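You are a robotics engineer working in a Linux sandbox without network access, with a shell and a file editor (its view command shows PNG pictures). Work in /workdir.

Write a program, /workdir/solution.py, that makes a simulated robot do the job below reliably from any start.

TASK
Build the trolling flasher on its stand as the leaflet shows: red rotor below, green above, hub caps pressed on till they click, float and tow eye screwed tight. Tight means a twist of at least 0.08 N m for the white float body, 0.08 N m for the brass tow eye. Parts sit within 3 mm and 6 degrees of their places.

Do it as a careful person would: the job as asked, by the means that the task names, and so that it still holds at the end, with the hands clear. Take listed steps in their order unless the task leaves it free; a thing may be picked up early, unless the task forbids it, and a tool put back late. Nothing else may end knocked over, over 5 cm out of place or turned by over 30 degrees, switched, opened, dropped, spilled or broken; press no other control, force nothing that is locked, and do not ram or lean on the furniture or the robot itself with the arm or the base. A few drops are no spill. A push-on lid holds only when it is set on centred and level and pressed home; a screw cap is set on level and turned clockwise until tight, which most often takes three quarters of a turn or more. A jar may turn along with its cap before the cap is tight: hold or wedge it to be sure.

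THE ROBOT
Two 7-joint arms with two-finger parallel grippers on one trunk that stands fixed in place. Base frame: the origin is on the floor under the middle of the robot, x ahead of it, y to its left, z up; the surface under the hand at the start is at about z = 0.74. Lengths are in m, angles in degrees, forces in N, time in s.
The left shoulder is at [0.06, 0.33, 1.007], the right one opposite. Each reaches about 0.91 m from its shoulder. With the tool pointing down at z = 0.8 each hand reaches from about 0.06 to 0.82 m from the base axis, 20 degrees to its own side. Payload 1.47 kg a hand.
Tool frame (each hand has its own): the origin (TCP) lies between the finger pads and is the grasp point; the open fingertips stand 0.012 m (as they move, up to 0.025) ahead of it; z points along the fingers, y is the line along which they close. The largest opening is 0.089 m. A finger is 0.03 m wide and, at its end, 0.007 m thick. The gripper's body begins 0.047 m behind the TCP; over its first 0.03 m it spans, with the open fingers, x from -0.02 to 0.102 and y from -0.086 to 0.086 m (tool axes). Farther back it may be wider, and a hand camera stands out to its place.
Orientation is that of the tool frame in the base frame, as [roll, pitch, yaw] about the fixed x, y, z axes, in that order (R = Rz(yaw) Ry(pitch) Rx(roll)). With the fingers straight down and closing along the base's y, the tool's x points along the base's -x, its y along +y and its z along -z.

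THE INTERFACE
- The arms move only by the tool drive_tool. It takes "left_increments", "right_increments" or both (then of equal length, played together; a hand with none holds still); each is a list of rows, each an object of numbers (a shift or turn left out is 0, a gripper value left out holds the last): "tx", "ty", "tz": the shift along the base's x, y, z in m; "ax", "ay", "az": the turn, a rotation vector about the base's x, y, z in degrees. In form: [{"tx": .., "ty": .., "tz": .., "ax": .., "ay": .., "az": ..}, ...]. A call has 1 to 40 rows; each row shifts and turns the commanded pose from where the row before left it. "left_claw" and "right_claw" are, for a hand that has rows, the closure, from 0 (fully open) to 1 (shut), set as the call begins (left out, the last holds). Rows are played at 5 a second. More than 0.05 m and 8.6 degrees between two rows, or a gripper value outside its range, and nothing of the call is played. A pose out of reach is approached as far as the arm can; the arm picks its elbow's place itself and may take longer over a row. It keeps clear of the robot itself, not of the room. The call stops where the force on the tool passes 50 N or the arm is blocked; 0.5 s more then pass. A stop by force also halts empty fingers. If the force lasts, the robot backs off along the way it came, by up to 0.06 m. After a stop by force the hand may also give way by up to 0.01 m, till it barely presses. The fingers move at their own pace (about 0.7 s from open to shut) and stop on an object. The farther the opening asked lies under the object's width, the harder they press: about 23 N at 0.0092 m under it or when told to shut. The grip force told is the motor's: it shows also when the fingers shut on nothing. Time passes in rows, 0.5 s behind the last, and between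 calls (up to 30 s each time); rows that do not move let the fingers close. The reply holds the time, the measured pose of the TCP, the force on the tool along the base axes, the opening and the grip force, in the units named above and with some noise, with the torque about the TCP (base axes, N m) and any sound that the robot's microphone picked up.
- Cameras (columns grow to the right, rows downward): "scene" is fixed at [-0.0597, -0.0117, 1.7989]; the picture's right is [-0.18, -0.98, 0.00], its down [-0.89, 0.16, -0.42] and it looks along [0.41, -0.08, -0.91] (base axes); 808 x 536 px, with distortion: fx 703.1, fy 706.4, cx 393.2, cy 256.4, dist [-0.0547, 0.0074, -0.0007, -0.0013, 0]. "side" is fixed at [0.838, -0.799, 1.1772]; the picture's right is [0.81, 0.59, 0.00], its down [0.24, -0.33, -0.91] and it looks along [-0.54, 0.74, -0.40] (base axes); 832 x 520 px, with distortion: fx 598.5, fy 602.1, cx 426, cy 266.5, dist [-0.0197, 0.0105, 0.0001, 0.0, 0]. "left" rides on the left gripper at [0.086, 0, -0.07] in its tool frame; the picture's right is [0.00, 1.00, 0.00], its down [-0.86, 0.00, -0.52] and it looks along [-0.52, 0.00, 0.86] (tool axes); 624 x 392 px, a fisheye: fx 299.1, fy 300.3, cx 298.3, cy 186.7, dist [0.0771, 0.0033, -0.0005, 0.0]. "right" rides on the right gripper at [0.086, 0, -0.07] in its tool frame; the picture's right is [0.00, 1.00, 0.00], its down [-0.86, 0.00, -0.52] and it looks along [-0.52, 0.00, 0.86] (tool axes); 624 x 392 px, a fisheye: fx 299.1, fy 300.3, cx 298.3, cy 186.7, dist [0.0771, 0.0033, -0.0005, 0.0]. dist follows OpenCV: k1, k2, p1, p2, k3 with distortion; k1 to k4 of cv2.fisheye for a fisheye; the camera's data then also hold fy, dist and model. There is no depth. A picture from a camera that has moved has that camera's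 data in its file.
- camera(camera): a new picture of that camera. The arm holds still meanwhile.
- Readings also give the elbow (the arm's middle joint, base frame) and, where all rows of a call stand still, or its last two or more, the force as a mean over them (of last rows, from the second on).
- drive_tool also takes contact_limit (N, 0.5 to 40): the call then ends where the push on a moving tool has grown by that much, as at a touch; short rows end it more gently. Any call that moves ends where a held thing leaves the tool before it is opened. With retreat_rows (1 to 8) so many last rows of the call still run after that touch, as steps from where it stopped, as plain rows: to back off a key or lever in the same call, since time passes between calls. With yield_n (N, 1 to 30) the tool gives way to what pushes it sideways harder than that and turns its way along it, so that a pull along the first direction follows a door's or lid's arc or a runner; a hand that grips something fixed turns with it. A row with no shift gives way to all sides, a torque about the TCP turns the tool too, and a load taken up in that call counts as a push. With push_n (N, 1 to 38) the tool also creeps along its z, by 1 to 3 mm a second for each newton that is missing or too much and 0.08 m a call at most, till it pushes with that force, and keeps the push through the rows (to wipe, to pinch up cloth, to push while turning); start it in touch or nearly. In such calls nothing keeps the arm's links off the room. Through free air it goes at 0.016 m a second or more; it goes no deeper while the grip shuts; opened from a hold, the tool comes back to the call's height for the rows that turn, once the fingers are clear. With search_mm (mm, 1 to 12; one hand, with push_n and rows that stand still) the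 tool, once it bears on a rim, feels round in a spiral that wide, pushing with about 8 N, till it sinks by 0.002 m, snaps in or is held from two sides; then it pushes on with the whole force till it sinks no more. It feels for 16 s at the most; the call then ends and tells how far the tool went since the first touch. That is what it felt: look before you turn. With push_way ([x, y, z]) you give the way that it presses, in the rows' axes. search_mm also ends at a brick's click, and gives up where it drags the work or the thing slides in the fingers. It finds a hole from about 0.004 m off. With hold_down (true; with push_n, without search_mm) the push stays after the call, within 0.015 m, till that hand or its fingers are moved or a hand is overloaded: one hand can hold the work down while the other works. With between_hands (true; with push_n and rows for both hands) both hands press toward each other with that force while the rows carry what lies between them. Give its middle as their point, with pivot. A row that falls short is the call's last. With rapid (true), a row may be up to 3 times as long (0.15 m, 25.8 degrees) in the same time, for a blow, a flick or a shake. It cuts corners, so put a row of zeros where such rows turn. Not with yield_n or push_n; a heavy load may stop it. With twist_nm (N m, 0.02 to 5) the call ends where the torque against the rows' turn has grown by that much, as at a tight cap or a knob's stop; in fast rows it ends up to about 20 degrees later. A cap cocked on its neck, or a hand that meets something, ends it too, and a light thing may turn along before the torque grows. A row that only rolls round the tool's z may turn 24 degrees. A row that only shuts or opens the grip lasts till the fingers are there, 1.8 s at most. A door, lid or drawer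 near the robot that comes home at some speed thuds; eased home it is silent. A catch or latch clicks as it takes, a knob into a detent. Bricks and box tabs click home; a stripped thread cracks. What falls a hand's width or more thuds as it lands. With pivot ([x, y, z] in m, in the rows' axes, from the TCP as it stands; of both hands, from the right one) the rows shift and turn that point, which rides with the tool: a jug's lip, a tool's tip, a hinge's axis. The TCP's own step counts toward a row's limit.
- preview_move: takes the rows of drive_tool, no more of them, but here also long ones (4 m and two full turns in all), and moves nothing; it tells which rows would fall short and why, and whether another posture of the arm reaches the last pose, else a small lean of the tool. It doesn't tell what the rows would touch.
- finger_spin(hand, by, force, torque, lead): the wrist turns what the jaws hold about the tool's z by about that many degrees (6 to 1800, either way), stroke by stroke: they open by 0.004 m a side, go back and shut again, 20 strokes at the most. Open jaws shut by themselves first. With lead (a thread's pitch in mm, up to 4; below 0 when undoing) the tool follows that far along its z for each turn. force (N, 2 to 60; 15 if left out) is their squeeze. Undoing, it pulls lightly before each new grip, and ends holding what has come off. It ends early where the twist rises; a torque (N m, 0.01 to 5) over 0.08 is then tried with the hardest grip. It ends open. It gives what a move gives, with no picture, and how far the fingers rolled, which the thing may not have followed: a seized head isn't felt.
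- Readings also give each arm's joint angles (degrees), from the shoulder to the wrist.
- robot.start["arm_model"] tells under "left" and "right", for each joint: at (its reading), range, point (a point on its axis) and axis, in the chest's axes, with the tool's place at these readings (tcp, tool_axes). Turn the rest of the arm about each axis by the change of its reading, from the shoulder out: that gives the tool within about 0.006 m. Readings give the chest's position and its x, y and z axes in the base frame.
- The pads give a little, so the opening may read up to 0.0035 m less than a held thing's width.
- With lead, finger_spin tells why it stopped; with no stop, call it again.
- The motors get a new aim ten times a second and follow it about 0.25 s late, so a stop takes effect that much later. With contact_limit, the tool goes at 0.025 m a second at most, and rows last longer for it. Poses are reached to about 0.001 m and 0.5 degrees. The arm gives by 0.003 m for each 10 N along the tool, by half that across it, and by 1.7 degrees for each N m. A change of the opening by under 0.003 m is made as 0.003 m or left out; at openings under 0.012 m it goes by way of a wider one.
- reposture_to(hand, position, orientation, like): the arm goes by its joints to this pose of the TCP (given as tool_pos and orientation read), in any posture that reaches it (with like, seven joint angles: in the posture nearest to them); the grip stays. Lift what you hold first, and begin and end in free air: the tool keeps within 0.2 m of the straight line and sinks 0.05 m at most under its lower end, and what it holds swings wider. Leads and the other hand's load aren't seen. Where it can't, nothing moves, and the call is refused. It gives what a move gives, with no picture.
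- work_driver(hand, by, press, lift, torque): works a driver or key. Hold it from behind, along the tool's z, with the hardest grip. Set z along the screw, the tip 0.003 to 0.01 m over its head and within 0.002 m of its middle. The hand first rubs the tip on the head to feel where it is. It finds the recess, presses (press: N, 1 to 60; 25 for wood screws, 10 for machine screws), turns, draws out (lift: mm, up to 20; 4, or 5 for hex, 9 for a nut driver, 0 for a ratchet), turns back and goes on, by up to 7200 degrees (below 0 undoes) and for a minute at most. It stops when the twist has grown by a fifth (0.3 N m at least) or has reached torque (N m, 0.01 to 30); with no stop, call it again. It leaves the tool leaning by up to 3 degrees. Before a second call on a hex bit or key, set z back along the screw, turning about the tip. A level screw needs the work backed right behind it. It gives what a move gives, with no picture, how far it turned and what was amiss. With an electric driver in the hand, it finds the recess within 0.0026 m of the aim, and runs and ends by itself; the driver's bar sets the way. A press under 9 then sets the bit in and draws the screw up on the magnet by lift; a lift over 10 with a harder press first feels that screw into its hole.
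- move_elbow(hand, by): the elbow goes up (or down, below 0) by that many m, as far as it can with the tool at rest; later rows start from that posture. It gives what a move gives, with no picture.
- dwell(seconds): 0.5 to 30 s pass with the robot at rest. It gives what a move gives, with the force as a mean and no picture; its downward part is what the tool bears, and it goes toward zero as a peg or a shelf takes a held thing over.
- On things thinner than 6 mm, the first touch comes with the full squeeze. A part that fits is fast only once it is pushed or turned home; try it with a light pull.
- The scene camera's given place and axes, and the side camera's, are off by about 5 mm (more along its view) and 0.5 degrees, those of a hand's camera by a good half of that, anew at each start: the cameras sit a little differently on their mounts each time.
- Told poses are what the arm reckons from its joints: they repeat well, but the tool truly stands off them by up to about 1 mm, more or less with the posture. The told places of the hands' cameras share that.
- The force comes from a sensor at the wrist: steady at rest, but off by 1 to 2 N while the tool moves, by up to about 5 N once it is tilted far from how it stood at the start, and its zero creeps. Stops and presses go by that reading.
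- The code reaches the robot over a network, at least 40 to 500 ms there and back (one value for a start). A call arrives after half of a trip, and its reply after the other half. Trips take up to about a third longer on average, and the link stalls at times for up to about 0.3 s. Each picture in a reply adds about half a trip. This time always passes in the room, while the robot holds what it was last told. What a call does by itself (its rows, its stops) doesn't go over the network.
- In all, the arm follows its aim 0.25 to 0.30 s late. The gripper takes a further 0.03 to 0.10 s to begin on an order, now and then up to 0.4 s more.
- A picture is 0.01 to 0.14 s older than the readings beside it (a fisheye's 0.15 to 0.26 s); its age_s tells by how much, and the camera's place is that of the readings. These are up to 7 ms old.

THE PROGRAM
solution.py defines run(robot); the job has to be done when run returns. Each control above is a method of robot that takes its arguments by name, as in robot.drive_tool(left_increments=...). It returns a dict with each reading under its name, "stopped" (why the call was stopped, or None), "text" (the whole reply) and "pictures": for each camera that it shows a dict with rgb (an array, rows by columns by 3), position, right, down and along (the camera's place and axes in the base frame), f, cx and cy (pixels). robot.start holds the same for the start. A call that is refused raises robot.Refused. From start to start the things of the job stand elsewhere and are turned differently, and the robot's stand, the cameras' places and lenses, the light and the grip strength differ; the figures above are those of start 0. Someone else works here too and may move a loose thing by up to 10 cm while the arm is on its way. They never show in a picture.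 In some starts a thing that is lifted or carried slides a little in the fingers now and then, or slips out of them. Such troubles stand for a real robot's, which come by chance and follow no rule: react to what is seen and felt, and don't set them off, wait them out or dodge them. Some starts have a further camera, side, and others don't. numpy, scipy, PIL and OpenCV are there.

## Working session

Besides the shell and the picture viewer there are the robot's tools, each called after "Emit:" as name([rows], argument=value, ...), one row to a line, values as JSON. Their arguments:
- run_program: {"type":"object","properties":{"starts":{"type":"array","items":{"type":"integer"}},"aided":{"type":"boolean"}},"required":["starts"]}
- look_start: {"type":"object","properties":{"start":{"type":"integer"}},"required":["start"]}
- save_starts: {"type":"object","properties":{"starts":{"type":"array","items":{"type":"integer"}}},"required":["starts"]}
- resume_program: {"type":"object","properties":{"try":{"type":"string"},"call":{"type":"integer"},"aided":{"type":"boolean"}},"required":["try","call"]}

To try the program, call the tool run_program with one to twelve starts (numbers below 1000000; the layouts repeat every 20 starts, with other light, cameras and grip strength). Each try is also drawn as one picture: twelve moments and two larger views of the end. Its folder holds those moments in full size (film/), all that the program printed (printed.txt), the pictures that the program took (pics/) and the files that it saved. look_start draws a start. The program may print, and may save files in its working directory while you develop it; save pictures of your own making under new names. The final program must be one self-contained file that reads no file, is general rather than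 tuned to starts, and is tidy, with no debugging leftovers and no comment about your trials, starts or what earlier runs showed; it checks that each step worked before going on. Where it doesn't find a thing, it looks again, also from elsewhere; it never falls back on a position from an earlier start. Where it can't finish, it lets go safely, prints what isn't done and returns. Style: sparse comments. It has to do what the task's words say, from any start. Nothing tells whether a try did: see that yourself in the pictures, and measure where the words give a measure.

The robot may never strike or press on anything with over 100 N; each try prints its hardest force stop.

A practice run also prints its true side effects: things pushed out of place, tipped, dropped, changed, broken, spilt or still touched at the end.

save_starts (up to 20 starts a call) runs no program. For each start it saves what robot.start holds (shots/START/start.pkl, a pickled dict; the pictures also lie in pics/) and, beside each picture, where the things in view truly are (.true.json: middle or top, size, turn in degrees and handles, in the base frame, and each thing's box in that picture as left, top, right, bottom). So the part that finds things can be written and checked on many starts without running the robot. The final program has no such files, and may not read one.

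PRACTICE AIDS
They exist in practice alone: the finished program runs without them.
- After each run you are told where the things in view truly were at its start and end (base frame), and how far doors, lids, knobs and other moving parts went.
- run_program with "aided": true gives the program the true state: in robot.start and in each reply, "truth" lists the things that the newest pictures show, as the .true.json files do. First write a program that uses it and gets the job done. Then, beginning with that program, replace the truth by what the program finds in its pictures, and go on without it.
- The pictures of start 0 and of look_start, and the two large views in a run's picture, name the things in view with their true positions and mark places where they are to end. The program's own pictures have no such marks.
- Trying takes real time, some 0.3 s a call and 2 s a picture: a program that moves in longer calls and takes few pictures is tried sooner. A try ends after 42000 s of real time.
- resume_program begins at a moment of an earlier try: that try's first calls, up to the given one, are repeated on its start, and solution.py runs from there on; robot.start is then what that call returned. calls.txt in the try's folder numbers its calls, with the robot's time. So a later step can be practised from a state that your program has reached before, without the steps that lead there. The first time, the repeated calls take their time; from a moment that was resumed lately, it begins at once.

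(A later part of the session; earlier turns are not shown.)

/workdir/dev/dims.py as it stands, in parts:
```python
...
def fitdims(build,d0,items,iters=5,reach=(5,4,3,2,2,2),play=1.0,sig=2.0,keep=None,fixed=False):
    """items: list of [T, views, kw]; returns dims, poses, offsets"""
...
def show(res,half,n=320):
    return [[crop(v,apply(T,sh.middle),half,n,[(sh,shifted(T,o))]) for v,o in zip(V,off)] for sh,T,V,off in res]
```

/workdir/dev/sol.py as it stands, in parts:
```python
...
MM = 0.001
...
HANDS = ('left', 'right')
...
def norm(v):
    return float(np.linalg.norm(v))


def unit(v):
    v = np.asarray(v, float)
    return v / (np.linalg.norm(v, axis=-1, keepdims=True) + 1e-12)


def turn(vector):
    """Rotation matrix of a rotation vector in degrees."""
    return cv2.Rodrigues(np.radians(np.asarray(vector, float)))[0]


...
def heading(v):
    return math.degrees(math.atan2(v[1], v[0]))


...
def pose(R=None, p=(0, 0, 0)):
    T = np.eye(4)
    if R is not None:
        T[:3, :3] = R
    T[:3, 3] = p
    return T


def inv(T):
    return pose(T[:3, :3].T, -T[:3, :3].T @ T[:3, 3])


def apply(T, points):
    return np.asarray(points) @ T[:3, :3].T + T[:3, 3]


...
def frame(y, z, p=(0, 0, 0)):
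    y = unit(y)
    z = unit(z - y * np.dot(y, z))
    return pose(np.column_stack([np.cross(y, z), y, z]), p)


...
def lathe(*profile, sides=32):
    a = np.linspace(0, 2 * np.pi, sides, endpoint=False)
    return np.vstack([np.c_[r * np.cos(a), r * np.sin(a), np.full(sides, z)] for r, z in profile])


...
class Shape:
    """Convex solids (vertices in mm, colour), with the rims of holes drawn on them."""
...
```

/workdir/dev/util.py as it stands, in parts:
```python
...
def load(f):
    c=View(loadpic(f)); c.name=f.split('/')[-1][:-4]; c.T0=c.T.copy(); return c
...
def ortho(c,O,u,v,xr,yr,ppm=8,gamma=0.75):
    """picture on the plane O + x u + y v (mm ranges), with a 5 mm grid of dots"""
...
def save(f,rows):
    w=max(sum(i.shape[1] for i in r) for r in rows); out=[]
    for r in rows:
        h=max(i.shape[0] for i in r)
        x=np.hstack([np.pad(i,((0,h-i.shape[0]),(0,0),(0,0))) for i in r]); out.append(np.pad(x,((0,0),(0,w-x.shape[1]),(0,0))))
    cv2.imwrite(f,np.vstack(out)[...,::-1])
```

View /workdir/tmp/a.png

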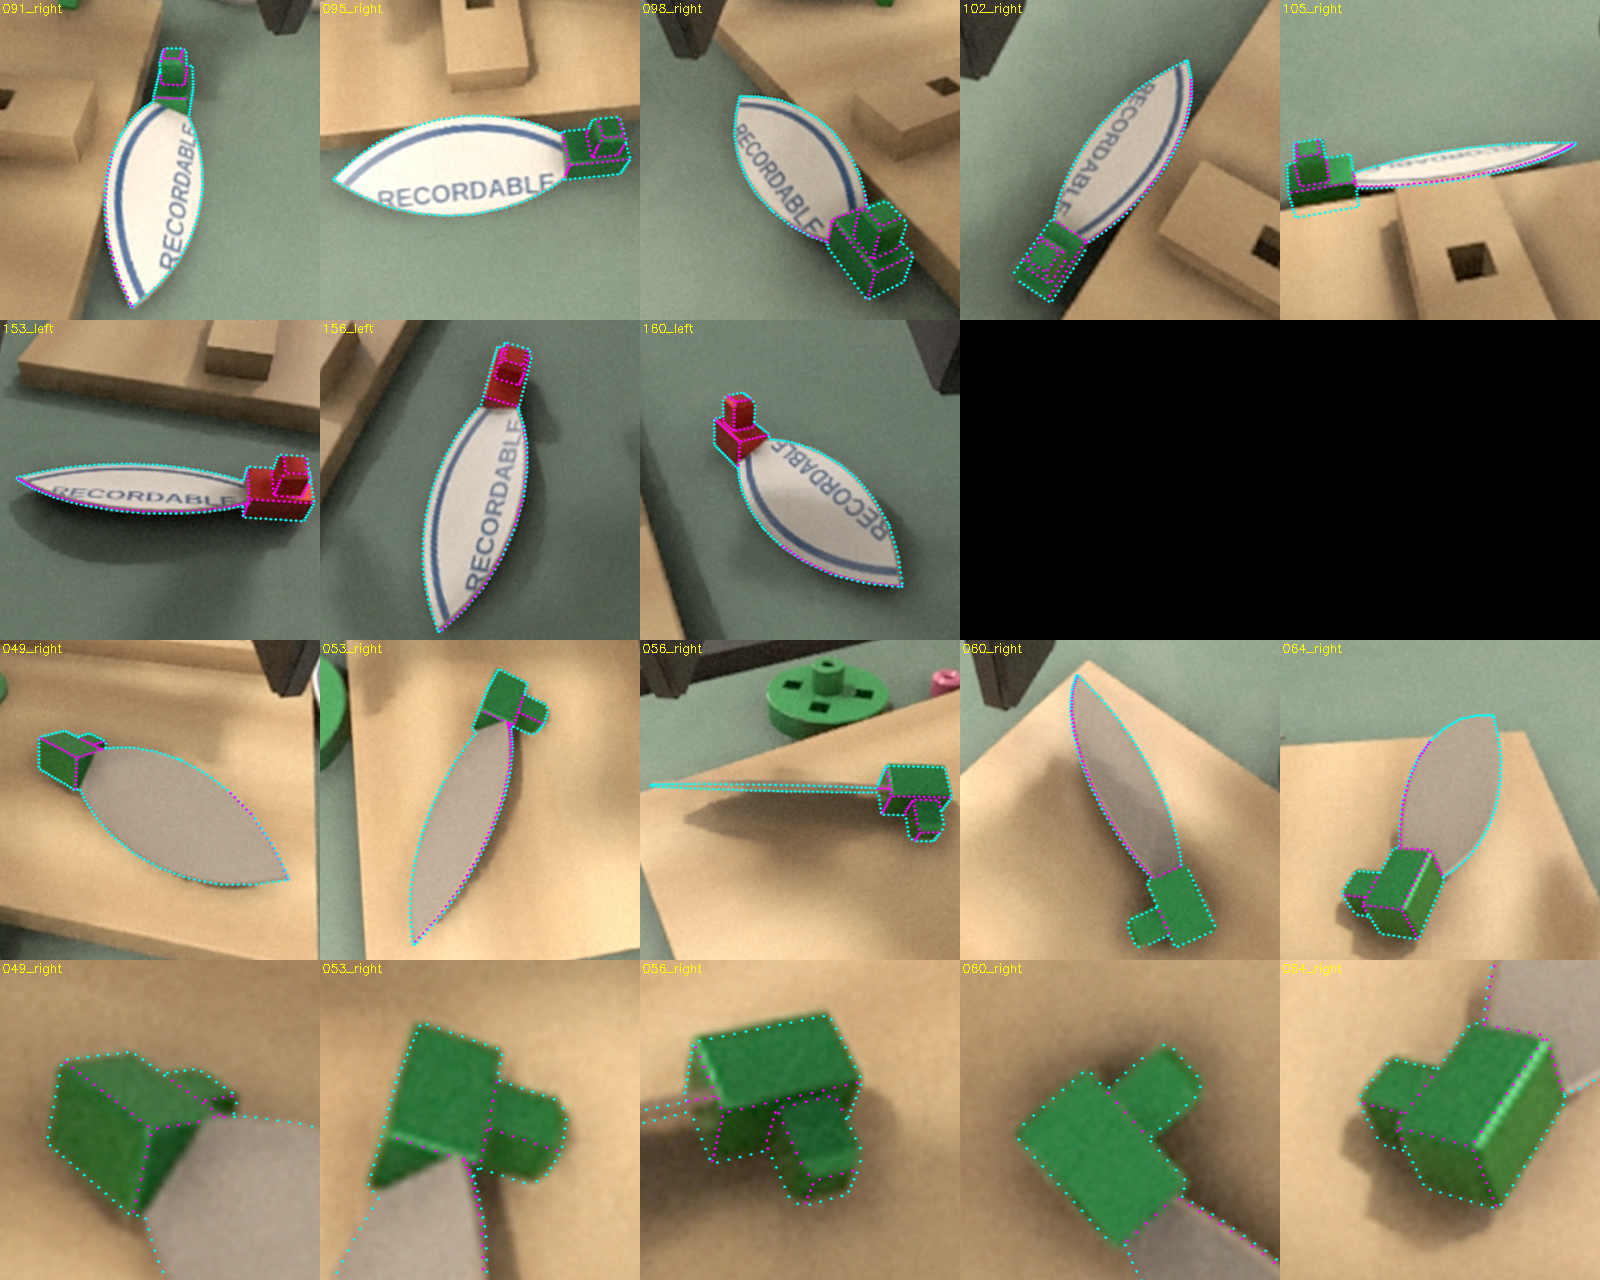

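```bash
cd /workdir; cat > tmp/v5.py <<'EOF'
import sys; sys.path.insert(0,'dev')
from dims import *
ba=pickle.load(open('tmp/ba003.pkl','rb'))
R=[load(f) for f in sorted(glob.glob('runs/003_start0/pics/*right.png'))][1:]
L=[load(f) for f in sorted(glob.glob('runs/003_start0/pics/*left.png'))][1:]
for h,V in (('right',R),('left',L)):
    for v in V: v.T=v.T0@pose(turn(ba[h][3:]),ba[h][:3]*MM)
def cropray(c,T,half,n,x,y):
    T=np.array(T); a=unit(T-c.eye); r=unit(np.cross(a,Z)); d=np.cross(a,r)
    return c.eye,unit(T+r*(x/(n-1)*2-1)*half+d*(y/(n-1)*2-1)*half-c.eye)
def tri(o):
    A=sum(np.eye(3)-np.outer(d,d) for e,d in o); return np.linalg.solve(A,sum((np.eye(3)-np.outer(d,d))@e for e,d in o))
C=[0.37,-0.25,0.765]
nut=tri([cropray(R[8],C,.06,320,80,180),cropray(R[9],C,.06,320,148,197)])
tip=tri([cropray(R[8],C,.06,320,220,84),cropray(R[6],C,.06,320,315,267)])
print(nut,tip,norm(tip-nut))
def flo(rn,hn,r1,r2,z2,r3,z3,z4,r5,z5,r6,z6,top):
    return Shape([(lathe((rn, 0), (rn, hn)), BRASS), (lathe((r1, hn), (r2, z2), (r3, z3)), PALE),(lathe((r3,z3),(r3,z4)),ORANGE),(lathe((r3, z4), (r5, z5), (r6, z6)), PALE),
               (lathe((2.5, z6), (2.5, top-1),(1.7,top), sides=16), PALE)],[(lathe((2.7,0),sides=16),-Z)])
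T=frame(np.cross(Z,tip-nut),tip-nut,nut)
d=dict(rn=7,hn=8,r1=8,r2=15,z2=16,r3=15.5,z3=21,z4=29,r5=15,z5=34,r6=7,z6=42,top=norm(tip-nut)/MM)
res=fitdims(flo,d,[[T,R[5:10],{}]],iters=6,reach=(7,6,4,3,2,2),sig=3)
rows=show(res,0.055); T=res[0][1]; print(T)
ax=T[:3,2]; row=[]
for k in (1,2):
    v=R[5+k]; u=unit(np.cross(ax,v.eye-T[:3,3])); row.append(ortho(v,T[:3,3]+res[0][3][k],ax,u,(-5,105),(-20,20),7))
rows.append(row)
C=[0.31,-0.267,0.765]
b=tri([cropray(R[4],C,.025,320,218,227),cropray(R[3],C,.025,320,252,182)]); h=tri([cropray(R[0],C,.025,320,203,198),cropray(R[1],C,.025,320,154,221),cropray(R[4],C,.025,320,158,157)])
print(b,h,norm(b-h))
def eye(rn,hn,t,a0,z0,a1,z1,a2,z2,a3,z3,rh,zh):
    o=[(a0,z0),(a1,z1),(a2,z2),(a3,z3)]
    plate=np.array([[s*a,y,z] for a,z in o for s in (-1,1) for y in (-t,t)])
    ring=lathe((rh,0),sides=16)[:,[0,2,1]]
    return Shape([(lathe((rn,0),(rn,hn)),BRASS),(plate,BRASS)],[(ring+[0,t,zh],Y),(ring+[0,-t,zh],-Y),(lathe((2.7,0),sides=16),-Z)])
ax=unit(h-b-Z*0.003); T=frame(Z-ax*ax[2],ax,b)
res=fitdims(eye,dict(rn=6.5,hn=8,t=3,a0=6,z0=8,a1=13,z1=16,a2=11,z2=26,a3=5,z3=30,rh=3.5,zh=20),[[T,R[0:5],{}]],iters=6,reach=(7,6,4,3,2,2),sig=3)
rows+=show(res,0.022); T=res[0][1]; print(T)
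rows.append([ortho(R[k],apply(T,[0,0.003,0])+res[0][3][k],T[:3,0],T[:3,2],(-18,18),(-3,35),9) for k in (0,1,3,4)])
save('tmp/a.png',rows)
def cap(r,h,rb,hb,ri):
    return Shape([(lathe((r, 0), (r, h), sides=64), RED), (lathe((rb, h), (rb, hb)), RED)],[(lathe((ri, hb), sides=16), Z)])
fitdims(cap,dict(r=23.5,h=3,rb=8,hb=11,ri=2.9),[[pose(None,[0.367,-0.325,0.752]),[R[k] for k in (0,1,2,3,5,6,7,8,10,11,12)],{}]],reach=(7,5,4,3,2))
def bead(r,h,c,ri): return Shape([(lathe((r-c, 0), (r, c), (r, h-c), (r-c, h)), PINK)],[(lathe((ri,h),sides=16),Z)])
fitdims(bead,dict(r=7.5,h=12,c=1,ri=3),[[pose(None,[0.465,0.258,0.752]),L[10:15],{}],[pose(None,[0.267,-0.313,0.74]),R[15:20],{}]])
def tray(a,b,x0,x1,y,t): return Shape([(box((-a,a),(-b,b),(0,12)),WOOD),(box((x0,x1),(-y,y),(12,t)),WOOD)],spacing=3)
res=fitdims(tray,dict(a=115,b=130,x0=15,x1=42,y=120,t=24),[[pose(None,[0.393,-0.345,0.74]),R,{}]],reach=(14,10,6,4,2),sig=5); print(res[0][1])
res=fitdims(tray,dict(a=115,b=130,x0=15,x1=42,y=120,t=24),[[pose(None,[0.39,0.19,0.74]),L[5:8]+L[10:],{}]],reach=(14,10,6,4,2),sig=5); print(res[0][1])
EOF
time python3 tmp/v5.py
```

```text
[ 0.35 -0.27  0.78] [ 0.38 -0.18  0.74] 0.107744624731633
rms 0.249 rn=7.94(0.04) hn=7.42(0.08) r1=8.26(0.13) r2=15.10(0.09) z2=14.85(0.16) r3=15.31(0.06) z3=20.96(0.09) z4=28.81(0.12) r5=15.19(0.08) z5=34.99(0.19) r6=7.27(0.15) z6=44.00(0.19) top=111.02(0.47)
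[[-0.15 -0.96  0.25  0.35]
 [-0.28  0.28  0.92 -0.28]
 [-0.95  0.07 -0.31  0.78]
 [ 0.    0.    0.    1.  ]]
[ 0.3  -0.26  0.76] [ 0.31 -0.27  0.76] 0.022149071591468426
rms 0.338 rn=6.81(0.05) hn=7.69(0.09) t=1.74(0.07) a0=6.39(2.03) z0=7.63(2.21) a1=12.98(0.10) z1=14.90(0.16) a2=11.71(0.13) z2=26.11(0.25) a3=7.22(0.21) z3=29.71(0.18) rh=3.65(0.05) zh=21.48(0.14)
[[ 0.68  0.14  0.72  0.3 ]
 [ 0.73 -0.13 -0.67 -0.26]
 [ 0.    0.98 -0.19  0.76]
 [ 0.    0.    0.    1.  ]]
rms 0.264 r=23.57(0.06) h=1.71(0.04) rb=8.67(0.03) hb=10.05(0.06) ri=2.64(0.04)
rms 0.227 r=6.49(0.50) h=8.77(0.15) c=-1.06(0.50) ri=3.00(2.00)
rms 0.279 a=116.64(0.11) b=132.35(0.12) x0=18.69(0.04) x1=43.05(0.05) y=122.49(0.12) t=23.93(0.03)
[[ 1.   -0.   -0.    0.4 ]
 [ 0.    1.    0.   -0.35]
 [ 0.   -0.    1.    0.74]
 [ 0.    0.    0.    1.  ]]
rms 0.287 a=117.53(0.13) b=132.83(0.15) x0=18.36(0.05) x1=43.02(0.06) y=122.91(0.15) t=24.04(0.04)
[[ 1.   -0.    0.    0.39]
 [ 0.    1.   -0.    0.19]
 [-0.    0.    1.    0.74]
 [ 0.    0.    0.    1.  ]]
real	0m13.401s
user	0m21.969s
sys	0m0.312s
```

View /workdir/tmp/a.png

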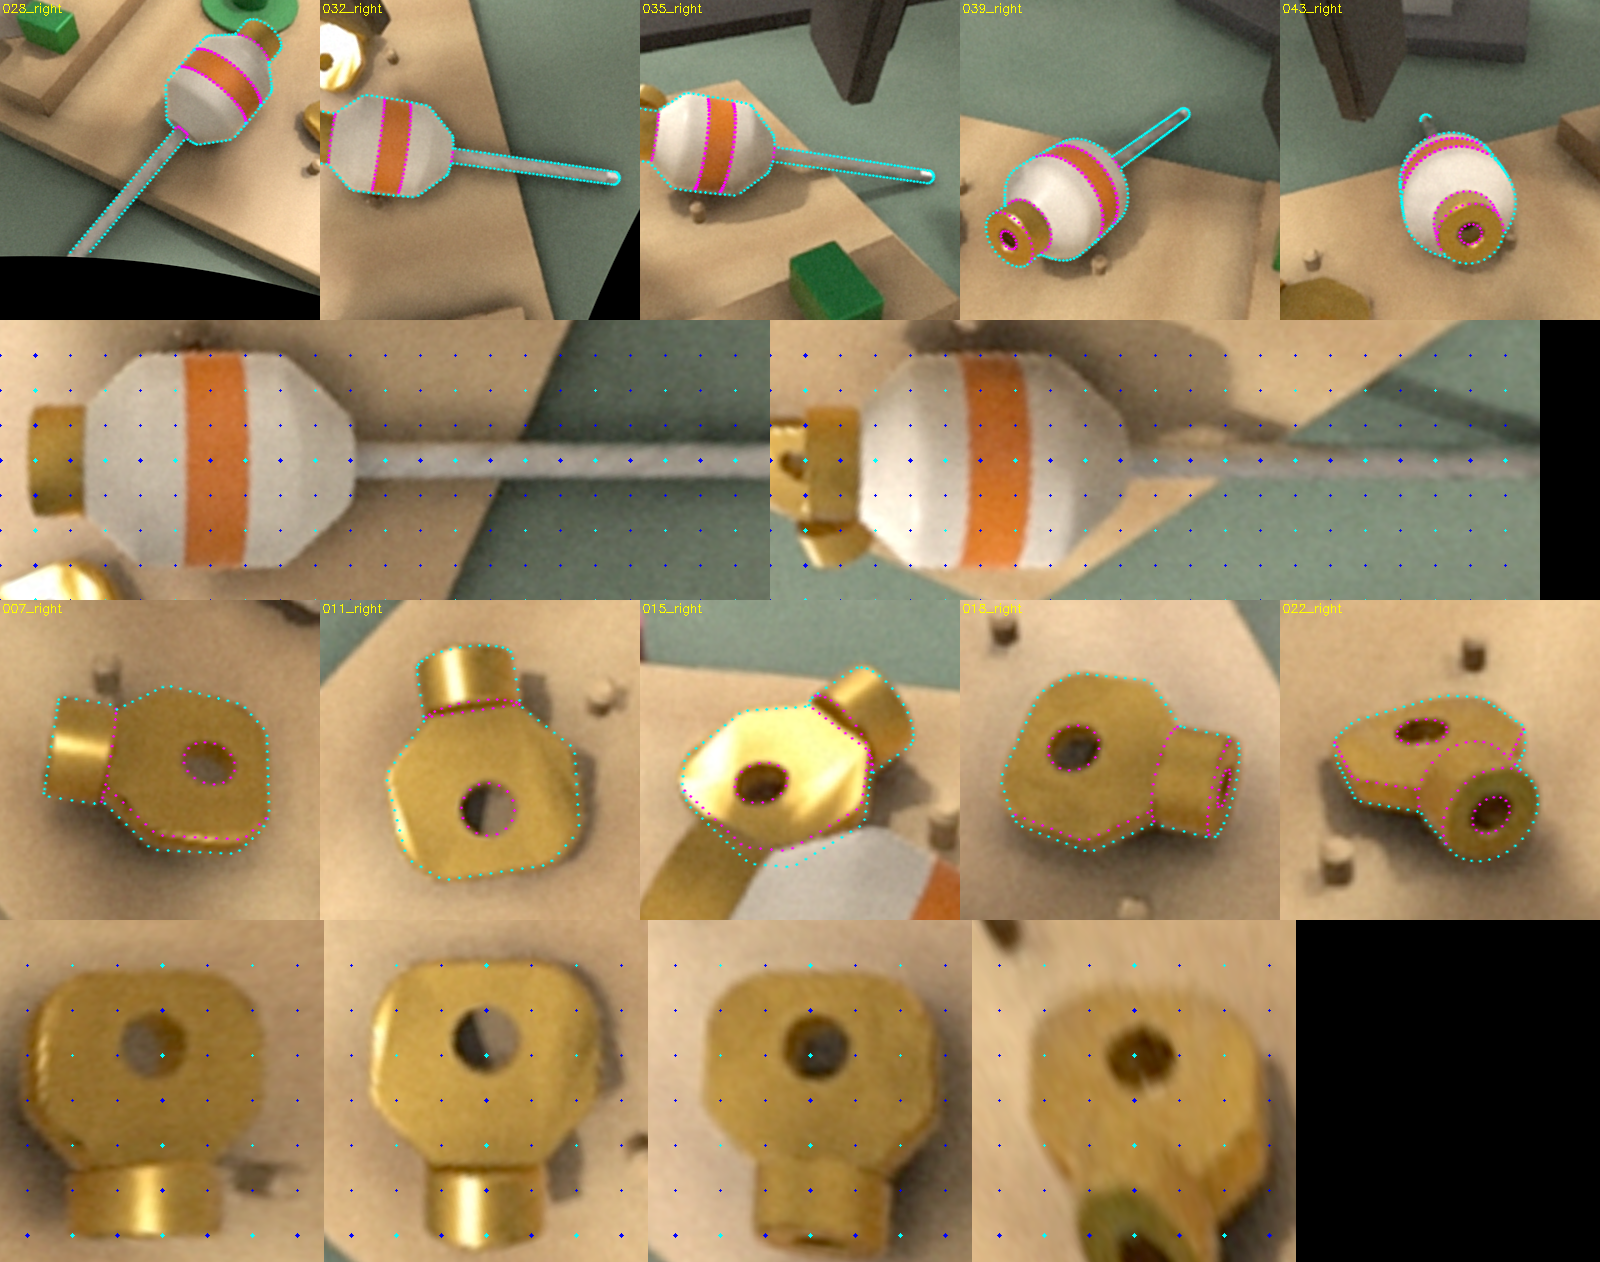

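Emit:
run_program(starts=[5,12], aided=true)

```text
start 5: the program ran to its end; ended at 41 s after 45 calls; force stops 0; side effects: none; picture: runs/004_start5/film.png
truly, at the start (base frame, m): rigging stand middle [0.516, -0.001, 0.756], turned -90.0 degrees; yellow keel weight middle [0.408, 0.082, 0.783], turned 53.0 degrees; pink spacer bead middle [0.438, 0.258, 0.758], turned 115.0 degrees; pink spacer bead middle [0.426, 0.003, 0.746], turned -166.0 degrees; pink spacer bead middle [0.467, -0.213, 0.758], turned -125.0 degrees; red rotor hub middle [0.37, 0.302, 0.763], turned -90.0 degrees; red leaf vane middle [0.569, 0.471, 0.75], turned 3.0 degrees; red leaf vane middle [0.556, 0.321, 0.766], turned 0.0 degrees; red leaf vane middle [0.473, 0.478, 0.75], turned 61.0 degrees; red leaf vane middle [0.494, 0.139, 0.75], turned -13.0 degrees; green rotor hub middle [0.411, -0.349, 0.764], turned 85.0 degrees; green leaf vane middle [0.588, -0.14, 0.762], turned 58.0 degrees; green leaf vane middle [0.48, -0.391, 0.752], turned -110.0 degrees; green leaf vane middle [0.557, -0.281, 0.766], turned 0.0 degrees; green leaf vane middle [0.602, -0.335, 0.762], turned 2.0 degrees; red hub cap middle [0.44, 0.304, 0.757], turned -90.0 degrees
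truly, at the end (base frame, m): rigging stand middle [0.516, -0.001, 0.756], turned -90.0 degrees; yellow keel weight middle [0.408, 0.082, 0.783], turned 53.0 degrees; pink spacer bead middle [0.438, 0.258, 0.758], turned 115.0 degrees; pink spacer bead middle [0.426, 0.003, 0.746], turned -166.0 degrees; pink spacer bead middle [0.467, -0.213, 0.758], turned -125.0 degrees; red rotor hub middle [0.37, 0.302, 0.763], turned -90.0 degrees; red leaf vane middle [0.569, 0.471, 0.75], turned 3.0 degrees; red leaf vane middle [0.556, 0.321, 0.766], turned 0.0 degrees; red leaf vane middle [0.473, 0.478, 0.75], turned 61.0 degrees; red leaf vane middle [0.494, 0.139, 0.75], turned -13.0 degrees; green rotor hub middle [0.411, -0.349, 0.764], turned 85.0 degrees; green leaf vane middle [0.588, -0.14, 0.762], turned 58.0 degrees; green leaf vane middle [0.48, -0.391, 0.752], turned -110.0 degrees; green leaf vane middle [0.557, -0.281, 0.766], turned 0.0 degrees; green leaf vane middle [0.602, -0.335, 0.762], turned 2.0 degrees; red hub cap middle [0.44, 0.304, 0.757], turned -90.0 degrees
repo 3.6 None ('left', [0.1, 0.3, -0.3], 0.14, 0.0888) ('right', [0.0, 0.0, 0.0], 0.0, 0.0888)
[-63.1, -27.7, 49.8, 142.8, 35.1, 46.0, -36.8] [0.0479, 0.2171, 1.2821] time: 3.6
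repo 8.0 None ('left', [0.3, 0.0, -0.2], 0.22, 0.0888) ('right', [0.4, -0.1, 0.1], 0.23, 0.0888)
[36.2, -5.3, -3.0, 131.5, -13.0, 41.7, 41.9] [0.0818, -0.317, 1.304] time: 8.0
wait 9.2 None ('left', [0.3, -0.1, -0.2], 0.22, 0.0888) ('right', [0.4, -0.3, 0.0], 0.23, 0.0888)
s2 n=3 11.7 None ('left', [0.2, 1.2, 0.4], 0.22, 0.0888) ('right', [0.4, 0.9, -0.3], 0.23, 0.0888)
wait 13.0 None ('left', [0.2, 1.3, 0.4], 0.22, 0.0888) ('right', [0.3, 0.8, -0.3], 0.23, 0.0888)
s3 n=1 15.5 None ('left', [-0.1, 0.6, 0.4], 0.22, 0.0888) ('right', [0.1, 0.3, 0.5], 0.23, 0.0888)
wait 17.2 None ('left', [-0.1, 0.7, 0.4], 0.22, 0.0888) ('right', [0.1, 0.5, 0.5], 0.23, 0.0888)
fingers n=4 19.1 None ('left', [-0.1, 0.8, 0.3], 0.22, 0.0888) ('right', [0.0, 0.4, 0.5], 0.23, 0.0888)
side n=14 22.9 None ('left', [0.0, 0.9, 0.2], 0.22, 0.0888) ('right', [0.8, 0.3, -0.2], 0.26, 0.0888)
fingers n=4 25.2 None ('left', [-0.2, 0.8, -0.2], 0.17, 0.0888) ('right', [0.8, 0.3, -0.2], 0.16, 0.0888)
claw n=1 26.9 None ('left', [-0.2, 0.8, -0.1], 0.17, 0.0619) ('right', [0.8, 0.3, -0.2], 0.16, 0.0888)
wait 28.1 None ('left', [-0.2, 0.8, -0.1], 0.17, 0.0619) ('right', [0.8, 0.3, -0.2], 0.16, 0.0888)
claw n=1 29.8 None ('left', [-0.2, 0.8, -0.1], 0.17, 0.036) ('right', [0.8, 0.3, -0.2], 0.16, 0.0888)
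wait 30.9 None ('left', [-0.2, 0.8, -0.1], 0.17, 0.036) ('right', [0.8, 0.3, -0.2], 0.16, 0.0888)
claw n=1 32.4 None ('left', [-0.2, 0.8, -0.1], 0.17, 0.018) ('right', [0.8, 0.3, -0.2], 0.16, 0.0888)
wait 33.5 None ('left', [-0.2, 0.8, -0.1], 0.17, 0.018) ('right', [0.8, 0.3, -0.2], 0.16, 0.0888)
claw n=1 35.0 None ('left', [-0.2, 0.8, -0.1], 0.17, 0.0079) ('right', [0.8, 0.3, -0.2], 0.16, 0.0888)
wait 36.1 None ('left', [-0.2, 0.8, -0.1], 0.17, 0.0079) ('right', [0.8, 0.3, -0.2], 0.16, 0.0888)
claw n=1 37.7 None ('left', [-0.2, 0.8, -0.1], 0.17, 0.0) ('right', [0.8, 0.3, -0.2], 0.16, 0.0888)
wait 38.8 None ('left', [-0.2, 0.8, -0.1], 0.17, 0.0) ('right', [0.8, 0.3, -0.2], 0.16, 0.0888)
fingers n=2 40.7 None ('left', [0.0, 0.7, 0.2], 0.24, 0.0) ('right', [0.8, 0.3, -0.2], 0.16, 0.0888)

start 12: the program ran to its end; ended at 27 s after 25 calls; force stops 0; side effects: none; picture: runs/004_start12/film.png
truly, at the start (base frame, m): rigging stand middle [0.42, 0.07, 0.756], turned -71.0 degrees; yellow keel weight middle [0.407, 0.142, 0.754], turned -167.0 degrees; pink spacer bead middle [0.331, 0.33, 0.758], turned 149.0 degrees; pink spacer bead middle [0.434, 0.232, 0.758], turned 156.0 degrees; pink spacer bead middle [0.435, -0.163, 0.758], turned 12.0 degrees; red rotor hub middle [0.367, 0.463, 0.764], turned 28.0 degrees; red leaf vane middle [0.459, 0.462, 0.762], turned 54.0 degrees; red leaf vane middle [0.506, 0.371, 0.766], turned 0.0 degrees; red leaf vane middle [0.506, 0.309, 0.766], turned 0.0 degrees; red leaf vane middle [0.506, 0.247, 0.766], turned 0.0 degrees; green rotor hub middle [0.327, -0.338, 0.762], turned -78.0 degrees; green leaf vane middle [0.309, -0.08, 0.75], turned 97.0 degrees; green leaf vane middle [0.507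, -0.169, 0.766], turned 0.0 degrees; green leaf vane middle [0.469, -0.258, 0.764], turned -144.0 degrees; green leaf vane middle [0.301, -0.249, 0.752], turned 169.0 degrees; red hub cap middle [0.39, 0.354, 0.757], turned -90.0 degrees
truly, at the end (base frame, m): rigging stand middle [0.42, 0.07, 0.756], turned -71.0 degrees; yellow keel weight middle [0.407, 0.142, 0.754], turned -167.0 degrees; pink spacer bead middle [0.331, 0.33, 0.758], turned 149.0 degrees; pink spacer bead middle [0.434, 0.232, 0.758], turned 156.0 degrees; pink spacer bead middle [0.435, -0.163, 0.758], turned 12.0 degrees; red rotor hub middle [0.367, 0.463, 0.764], turned 28.0 degrees; red leaf vane middle [0.459, 0.462, 0.762], turned 54.0 degrees; red leaf vane middle [0.506, 0.371, 0.766], turned 0.0 degrees; red leaf vane middle [0.506, 0.309, 0.766], turned 0.0 degrees; red leaf vane middle [0.506, 0.247, 0.766], turned 0.0 degrees; green rotor hub middle [0.327, -0.338, 0.762], turned -78.0 degrees; green leaf vane middle [0.309, -0.08, 0.75], turned 97.0 degrees; green leaf vane middle [0.507, -0.169, 0.766], turned 0.0 degrees; green leaf vane middle [0.469, -0.258, 0.764], turned -144.0 degrees; green leaf vane middle [0.301, -0.249, 0.752], turned 169.0 degrees; red hub cap middle [0.39, 0.354, 0.757], turned -90.0 degrees
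ow 2, 3 (row 2: the arm is stretched; short by 0.357 m and 0.0 degrees; no clear posture reaches the last pose from here)', 'truth': [{'name': 'rigging stand', 'centre': [0.42, 0.07, 0.756], 'size': [0.12, 0.12, 0.033], 'yaw': -71.0, 'tilt': 0, 'foot_top_z': [0.74, 0.773]}, {'name': 'yellow keel weight', 'centre': [0.407, 0.142, 0.754], 'size': [0.036, 0.012, 0.087], 'yaw': -167.0, 'tilt': 79, 'foot_top_z': [0.74, 0.768]}, {'name': 'pink spacer bead', 'centre': [0.331, 0.33, 0.758], 'size': [0.015, 0.015, 0.012], 'yaw': 149.0, 'tilt': 0, 'foot_top_z': [0.752, 0.764]}, {'name': 'pink spacer bead', 'centre': [0.434, 0.232, 0.758], 'size': [0.015, 0.015, 0.012], 'yaw': 156.0, 'tilt': 0, 'foot_top_z': [0.752, 0.764]}, {'name': 'pink spacer bead', 'centre': [0.435, -0.163, 0.758], 'size': [0.015, 0.015, 0.012], 'yaw': 12.0, 'tilt': 0, 'foot_top_z': [0.752, 0.764]}, {'name': 'red rotor hub', 'centre': [0.367, 0.463, 0.764], 'size': [0.056, 0.056, 0.024], 'yaw': 28.0, 'tilt': 0, 'foot_top_z': [0.752, 0.776]}, {'name': 'red leaf vane', 'centre': [0.459, 0.462, 0.762], 'size': [0.089, 0.027, 0.024], 'yaw': 54.0, 'tilt': 74, 'foot_top_z': [0.742, 0.781]}, {'name': 'red leaf vane', 'centre': [0.506, 0.371, 0.766], 'size': [0.089, 0.027, 0.024], 'yaw': 0.0, 'tilt': 0, 'foot_top_z': [0.754, 0.778]}, {'name': 'red leaf vane', 'centre': [0.506, 0.309, 0.766], 'size': [0.089, 0.027, 0.024], 'yaw': 0.0, 'tilt': 0, 'foot_top_z': [0.754, 0.778]}, {'name': 'red leaf vane', 'centre': [0.506, 0.247, 0.766], 'size': [0.089, 0.027, 0.024], 'yaw': 0.0, 'tilt': 0, 'foot_top_z': [0.754, 0.778]}, {'name': 'green rotor hub', 'centre': [0.327, -0.338, 0.762], 'size': [0.056, 0.056, 0.024], 'yaw': -78.0, 'tilt': 22, 'foot_top_z': [0.738, 0.786]}, {'name': 'green leaf vane', 'centre': [0.309, -0.08, 0.75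], 'size': [0.089, 0.027, 0.024], 'yaw': 97.0, 'tilt': 74, 'foot_top_z': [0.73, 0.769]}, {'name': 'green leaf vane', 'centre': [0.507, -0.169, 0.766], 'size': [0.089, 0.027, 0.024], 'yaw': 0.0, 'tilt': 0, 'foot_top_z': [0.754, 0.778]}, {'name': 'green leaf vane', 'centre': [0.469, -0.258, 0.764], 'size': [0.089, 0.027, 0.024], 'yaw': -144.0, 'tilt': 41, 'foot_top_z': [0.745, 0.784]}, {'name': 'green leaf vane', 'centre': [0.301, -0.249, 0.752], 'size': [0.089, 0.027, 0.024], 'yaw': 169.0, 'tilt': 20, 'foot_top_z': [0.726, 0.778]}, {'name': 'red hub cap', 'centre': [0.39, 0.354, 0.757], 'size': [0.047, 0.047, 0.011], 'yaw': -90.0, 'tilt': 0, 'foot_top_z': [0.752, 0.763]}], 'pictures': {}}
```

```bash
cd /workdir; paste - - < tmp/load.txt | cut -c1-24 | tr '\n' ' '; ls -l --time-style=full-iso runs/00[45]*/{solution.py,printed.txt} | cut -c25-
```

```text
15:56:24	0.18 0.11 0.03  15:56:34	0.16 0.10 0.03  15:56:44	0.13 0.10 0.03  15:56:54	0.11 0.10 0.03  15:57:04	0.09 0.09 0.03  15:57:14	0.08 0.09 0.03  15:57:24	0.07 0.09 0.03  15:57:34	0.06 0.08 0.02  15:57:44	0.05 0.08 0.02  15:57:54	0.04 0.08 0.02  15:58:04	0.03 0.07 0.02  15:58:14	0.03 0.07 0.02  15:58:24	0.02 0.07 0.02  15:58:34	0.02 0.07 0.02  15:58:44	0.02 0.06 0.02   4383 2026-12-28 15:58:02.807980549 +0000 runs/004_start12/printed.txt
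 6700 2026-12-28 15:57:00.853279913 +0000 runs/004_start12/solution.py
 2256 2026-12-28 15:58:38.337514779 +0000 runs/004_start5/printed.txt
 6700 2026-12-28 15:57:00.045200275 +0000 runs/004_start5/solution.py
```

```bash
cd /workdir
grep -E "^(turn|small|s2|s3|wait)" runs/004_start12/printed.txt | cut -c1-140; grep -o "{'stopped.*'truth'" runs/004_start12/printed.txt | cut -c1-900; cat runs/004_start12/calls.txt | tr '\n' ';' | cut -c1-500; cat > tmp/v6.py <<'EOF'
import sys; sys.path.insert(0,'dev')
from util import *
for s in (5,12):
    log=pickle.load(open(f'runs/004_start{s}/log.pkl','rb')); last=None; M={'left':[],'right':[]}
    for e in log:
        if e[0]=='pic':
            if last is None: continue
            h=e[1]; d=e[2]; T=pose(Rotation.from_euler('xyz', last[h + '_orientation'], degrees=True).as_matrix(), last[h + '_tool_pos'])
            C=pose(np.array([d['right'],d['down'],d['along']]).T,d['position']); m=inv(T)@C
            M[h].append(np.r_[m[:3,3]/MM,Rotation.from_matrix(m[:3,:3]).as_euler('xyz',degrees=True)])
        elif 'time' in e[1]: last=e[1]
    for h in HANDS: print(s,h,np.mean(M[h],0),np.std(M[h],0))
R=[load(f) for f in sorted(glob.glob('runs/004_start5/pics/*right.png'))][-8:]
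L=[load(f) for f in sorted(glob.glob('runs/004_start5/pics/*left.png'))][-7:]
P=np.array([0.38,0,0.95])
save('tmp/a.png',[[ortho(R[0],P,X,Z,(-125,70),(-30,170),2.6,0.5),ortho(R[1],P,X,Z,(-100,100),(-30,170),2.6,0.5),ortho(R[5],P,X,Z,(-100,100),(-30,170),2.6,0.5)],[(255*(L[k].rgb/255)**0.55).astype(np.uint8) for k in (1,4)]])
EOF
python3 tmp/v6.py
```

```text
wait 10.6 None ('left', [0.1, 0.3, 0.2], 0.16, 0.0887) ('right', [0.2, 0.4, -0.2], 0.28, 0.0887)
s2 n=3 13.2 None ('left', [-0.8, -0.4, -0.6], 0.16, 0.0887) ('right', [-0.2, 0.8, -0.1], 0.28, 0.0887)
wait 14.5 None ('left', [-0.7, -0.3, -0.5], 0.16, 0.0887) ('right', [-0.1, 0.7, -0.1], 0.28, 0.0887)
s3 n=1 16.3 None ('left', [0.0, -0.4, -0.2], 0.14, 0.0887) ('right', [0.1, 0.7, 0.5], 0.22, 0.0887)
wait 17.9 None ('left', [0.3, 0.1, -0.1], 0.16, 0.0887) ('right', [-0.1, 1.2, 0.4], 0.2, 0.0887)
turn n=4 20.4 None ('left', [0.3, -0.1, 0.4], 0.24, 0.0887) ('right', [0.0, -0.3, 0.2], 0.2, 0.0887)
small n=1 21.3 None ('left', [0.2, 0.0, 0.0], 0.24, 0.0887) ('right', [-0.2, -0.2, 0.3], 0.1, 0.0887)
small n=1 22.2 None ('left', [-0.3, 0.0, 0.1], 0.24, 0.0887) ('right', [0.2, -0.1, 0.1], 0.1, 0.0887)
small n=1 23.1 None ('left', [-0.2, -0.1, 0.1], 0.22, 0.0887) ('right', [0.4, -0.2, 0.1], 0.2, 0.0887)
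small n=1 24.0 None ('left', [-0.1, -0.1, 0.2], 0.24, 0.0887) ('right', [0.2, -0.1, 0.3], 0.2, 0.0887)
small n=1 24.9 None ('left', [-0.1, 0.3, 0.2], 0.24, 0.0887) ('right', [0.4, -0.6, 0.3], 0.1, 0.0887)
small n=1 26.0 None ('left', [-0.1, -0.2, -0.1], 0.24, 0.0887) ('right', [-0.2, -1.0, 0.2], 0.1, 0.0887)
small n=1 26.9 None ('left', [0.0, -0.3, -0.4], 0.24, 0.0887) ('right', [-0.2, -0.9, -0.1], 0.22, 0.0887)
{'stopped': None, 'text': 'left hand would fall short: row 2, 3 (row 2: the arm is stretched; short by 0.357 m and 0.0 degrees; no clear posture reaches the last pose from here)', 'left hand would fall short': 'row 2, 3 (row 2: the arm is stretched; short by 0.357 m and 0.0 degrees; no clear posture reaches the last pose from here)', 'truth'
1 0.1 s camera;2 0.4 s camera;3 4.9 s reposture_to;4 9.4 s reposture_to;5 10.6 s dwell;6 10.7 s camera;7 11.0 s camera;8 13.2 s drive_tool;9 13.3 s camera;10 14.5 s dwell;11 14.7 s camera;12 14.9 s camera;13 16.3 s drive_tool;14 16.4 s camera;15 16.7 s camera;16 17.9 s dwell;17 20.4 s drive_tool;18 21.3 s drive_tool;19 22.2 s drive_tool;20 23.1 s drive_tool;21 24.0 s drive_tool;22 24.9 s drive_tool;23 26.0 s drive_tool;24 26.9 s drive_tool;25 27.0 s preview_move;
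5 left [ 86.92   0.11 -70.25 -31.14   0.02  90.01] [0.39 0.82 0.17 0.02 0.02 0.01]
5 right [ 86.03   0.29 -70.82 -31.16  -0.    90.03] [0.28 0.12 0.16 0.03 0.04 0.01]
12 left [ 86.59   1.16 -70.4  -31.14   0.02  90.11] [0.14 0.05 0.06 0.01 0.01 0.03]
12 right [ 85.95   0.46 -70.98 -31.11   0.03  90.09] [0.11 0.27 0.07 0.02 0.02 0.03]
```

View /workdir/tmp/a.png

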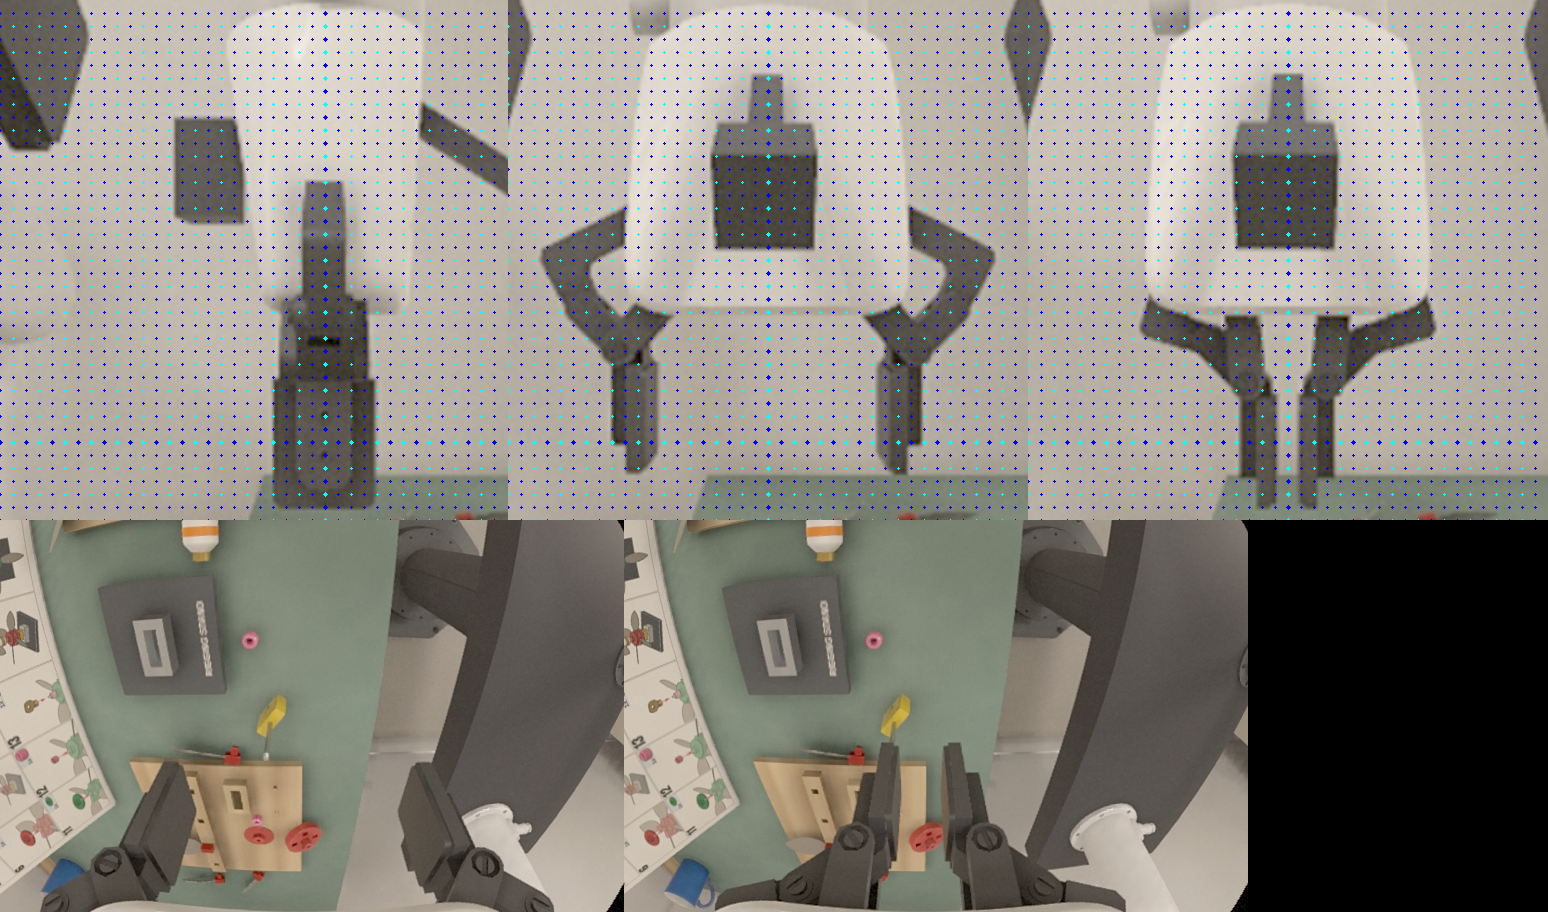

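```bash
cd /workdir; cat > tmp/v7.py <<'EOF'
import sys; sys.path.insert(0,'dev')
from util import *
for s in (5,12):
  log=pickle.load(open(f'runs/004_start{s}/log.pkl','rb'))
  for H in HANDS:
    last=None; prev=None
    for e in log:
        if e[0]=='pic':
            if last is None or e[1]!=H: continue
            h=e[1]; d=e[2]; T=pose(Rotation.from_euler('xyz', last[h + '_orientation'], degrees=True).as_matrix(), last[h + '_tool_pos'])
            C=pose(np.array([d['right'],d['down'],d['along']]).T,d['position'])
            diff=(C[:3,3]-apply(T,[0.0863,0,-0.0705]))/MM
            if prev is None or norm(diff-prev)>0.15: print(s,h,'cam-tool base',diff,' told-cmd',(T[:3,3]-cm[h][:3,3])/MM,'yaw',round(heading(-T[:3,0])),T[:3,3])
            prev=diff
        elif 'time' in e[1]: last=e[1]; cm=e[2]
for h in HANDS:
  M=[]
  for s in range(20):
    d=pickle.load(open(f'shots/{s}/start.pkl','rb')); T=pose(Rotation.from_euler('xyz', d[h + '_orientation'], degrees=True).as_matrix(), d[h + '_tool_pos'])
    M.append(np.r_[(d['pictures'][h]['position']-apply(T,[0.0863,0,-0.0705]))/MM,(np.array(d['arm_model'][h]['tcp'])+[0,0,1.007]-T[:3,3])/MM])
  print(np.array(M).T)
EOF
python3 tmp/v7.py
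```

```text
5 left cam-tool base [ 0.23 -0.97 -0.22]  told-cmd [ 0.3 -0.1 -0.2] yaw 180 [0.47 0.4  0.94]
5 left cam-tool base [ 0.43 -0.87 -0.32]  told-cmd [0.2 1.2 0.4] yaw 180 [0.47 0.27 0.94]
5 left cam-tool base [ 0.43 -1.17 -0.42]  told-cmd [0.2 1.3 0.4] yaw 180 [0.47 0.27 0.94]
5 left cam-tool base [ 0.23 -0.97 -0.52]  told-cmd [-0.1  0.6  0.4] yaw 180 [0.47 0.14 0.94]
5 left cam-tool base [ 0.08 -1.05 -0.15]  told-cmd [0.  0.9 0.2] yaw -180 [0.38 0.   0.95]
5 left cam-tool base [ 0.63 -0.98 -0.05]  told-cmd [-0.2  0.8 -0.2] yaw 90 [0.38 0.   0.95]
5 right cam-tool base [ 0.   -0.54  0.04]  told-cmd [ 0.4 -0.3  0. ] yaw -180 [ 0.47 -0.09  0.94]
5 right cam-tool base [ 0.3  -0.34  0.24]  told-cmd [ 0.3  0.8 -0.3] yaw -180 [ 0.47 -0.22  0.94]
5 right cam-tool base [ 0.1  -0.54  0.04]  told-cmd [0.1 0.3 0.5] yaw -180 [ 0.47 -0.35  0.94]
5 right cam-tool base [-0.26 -0.19  0.75]  told-cmd [ 0.8   0.32 -0.23] yaw 90 [ 0.38 -0.15  1.05]
5 right cam-tool base [-0.22 -0.12  0.56]  told-cmd [ 0.8   0.32 -0.23] yaw 90 [ 0.38 -0.15  1.05]
12 left cam-tool base [ 0.13 -1.24 -0.02]  told-cmd [0.1 0.3 0.2] yaw -180 [0.42 0.45 0.94]
12 left cam-tool base [ 0.43 -1.14  0.08]  told-cmd [-0.8 -0.4 -0.6] yaw -180 [0.42 0.32 0.94]
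12 left cam-tool base [ 0.23 -1.12 -0.12]  told-cmd [ 0.  -0.4 -0.2] yaw -180 [0.42 0.19 0.94]
12 right cam-tool base [-0.6  -0.74  0.44]  told-cmd [ 0.2  0.4 -0.2] yaw 180 [ 0.42 -0.04  0.94]
12 right cam-tool base [-0.5  -0.54  0.34]  told-cmd [-0.1  0.7 -0.1] yaw 180 [ 0.42 -0.17  0.94]
12 right cam-tool base [-0.3  -0.09  0.34]  told-cmd [0.1 0.7 0.5] yaw 180 [ 0.42 -0.3   0.94]
[[-1.1  -0.78  0.88 -0.8  -0.62  0.48  0.52 -0.2   1.28  1.48 -0.5  -0.7   0.1  -0.3   1.2   0.8  -0.4  -0.38  0.9  -1.7 ]
 [-0.   -0.6   0.53  0.5  -0.58 -0.98 -0.95  1.2  -0.55 -0.35  0.85  0.7  -1.33  0.75  0.7   0.5  -1.15  0.93  0.6   0.15]
 [-0.2  -0.05 -0.35 -0.1  -0.45 -0.35 -0.05 -0.2  -0.05  0.05 -0.1   0.   -0.3  -0.3  -0.4  -0.2  -0.1  -0.15 -0.3   0.  ]
 [ 0.2   0.   -0.1   0.1   0.    0.2  -0.1  -0.2   0.    0.    0.    0.1   0.    0.    0.2  -0.1   0.1  -0.2   0.   -0.1 ]
 [ 0.   -0.3  -0.1  -0.1  -0.2  -0.2  -0.3  -0.1  -0.4  -0.4  -0.3  -0.1  -0.2  -0.2   0.    0.   -0.1  -0.2  -0.2  -0.2 ]
 [ 0.    0.1  -0.    0.   -0.1  -0.    0.2  -0.1   0.1   0.1   0.1  -0.   -0.3   0.   -0.2  -0.    0.1   0.1  -0.   -0.  ]]
[[-0.52 -0.3   0.7  -0.1  -0.2  -0.3  -0.3   0.2   0.3   0.5   0.5   0.2  -0.3   0.2   0.8   0.6  -0.88  0.42  0.68 -0.7 ]
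 [ 0.85 -0.1  -0.5   0.9  -0.1  -0.5  -0.4   0.75 -1.02 -0.6   0.75  0.75 -0.72  0.75 -0.23  0.   -0.55  0.1   0.05  0.75]
 [ 0.25  0.2   0.6  -0.1  -0.2   0.1   0.    0.    0.5   0.2   0.1   0.3   0.1  -0.2   0.1   0.2   0.15  0.05  0.05  0.8 ]
 [ 0.    0.   -0.1  -0.1   0.   -0.1  -0.2  -0.4  -0.3  -0.2   0.    0.1   0.    0.2   0.    0.1  -0.3  -0.1  -0.1  -0.1 ]
 [ 0.1  -0.3  -0.3   0.   -0.2  -0.1  -0.1  -0.1  -0.2  -0.2  -0.2  -0.3  -0.4  -0.2  -0.3   0.   -0.3  -0.3  -0.2  -0.1 ]
 [ 0.1   0.2   0.1  -0.1  -0.2  -0.1  -0.   -0.1   0.1  -0.   -0.    0.2  -0.3  -0.1   0.    0.    0.   -0.1   0.   -0.  ]]
```

```bash
cd /workdir; cat > tmp/v8.py <<'EOF'
import sys; sys.path.insert(0,'dev')
from util import *
R=[load(f) for f in sorted(glob.glob('runs/004_start5/pics/*right.png'))][-8:]
L=[load(f) for f in sorted(glob.glob('runs/004_start5/pics/*left.png'))][-7:]
z=lambda im,s=3.2: cv2.resize((255*np.clip(im/140,0,1)**0.8).astype(np.uint8),None,fx=s,fy=s,interpolation=cv2.INTER_CUBIC)
save('tmp/a.png',[[z(L[1].rgb[232:392,70:210]),z(L[1].rgb[232:392,385:525]),z(L[4].rgb[210:370,200:390])],[z(R[7].rgb[110:260,230:370]),z(R[1].rgb[110:260,210:390]),z(R[5].rgb[110:260,230:370])]])
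EOF
python3 tmp/v8.py
```

```text
(no output)
```

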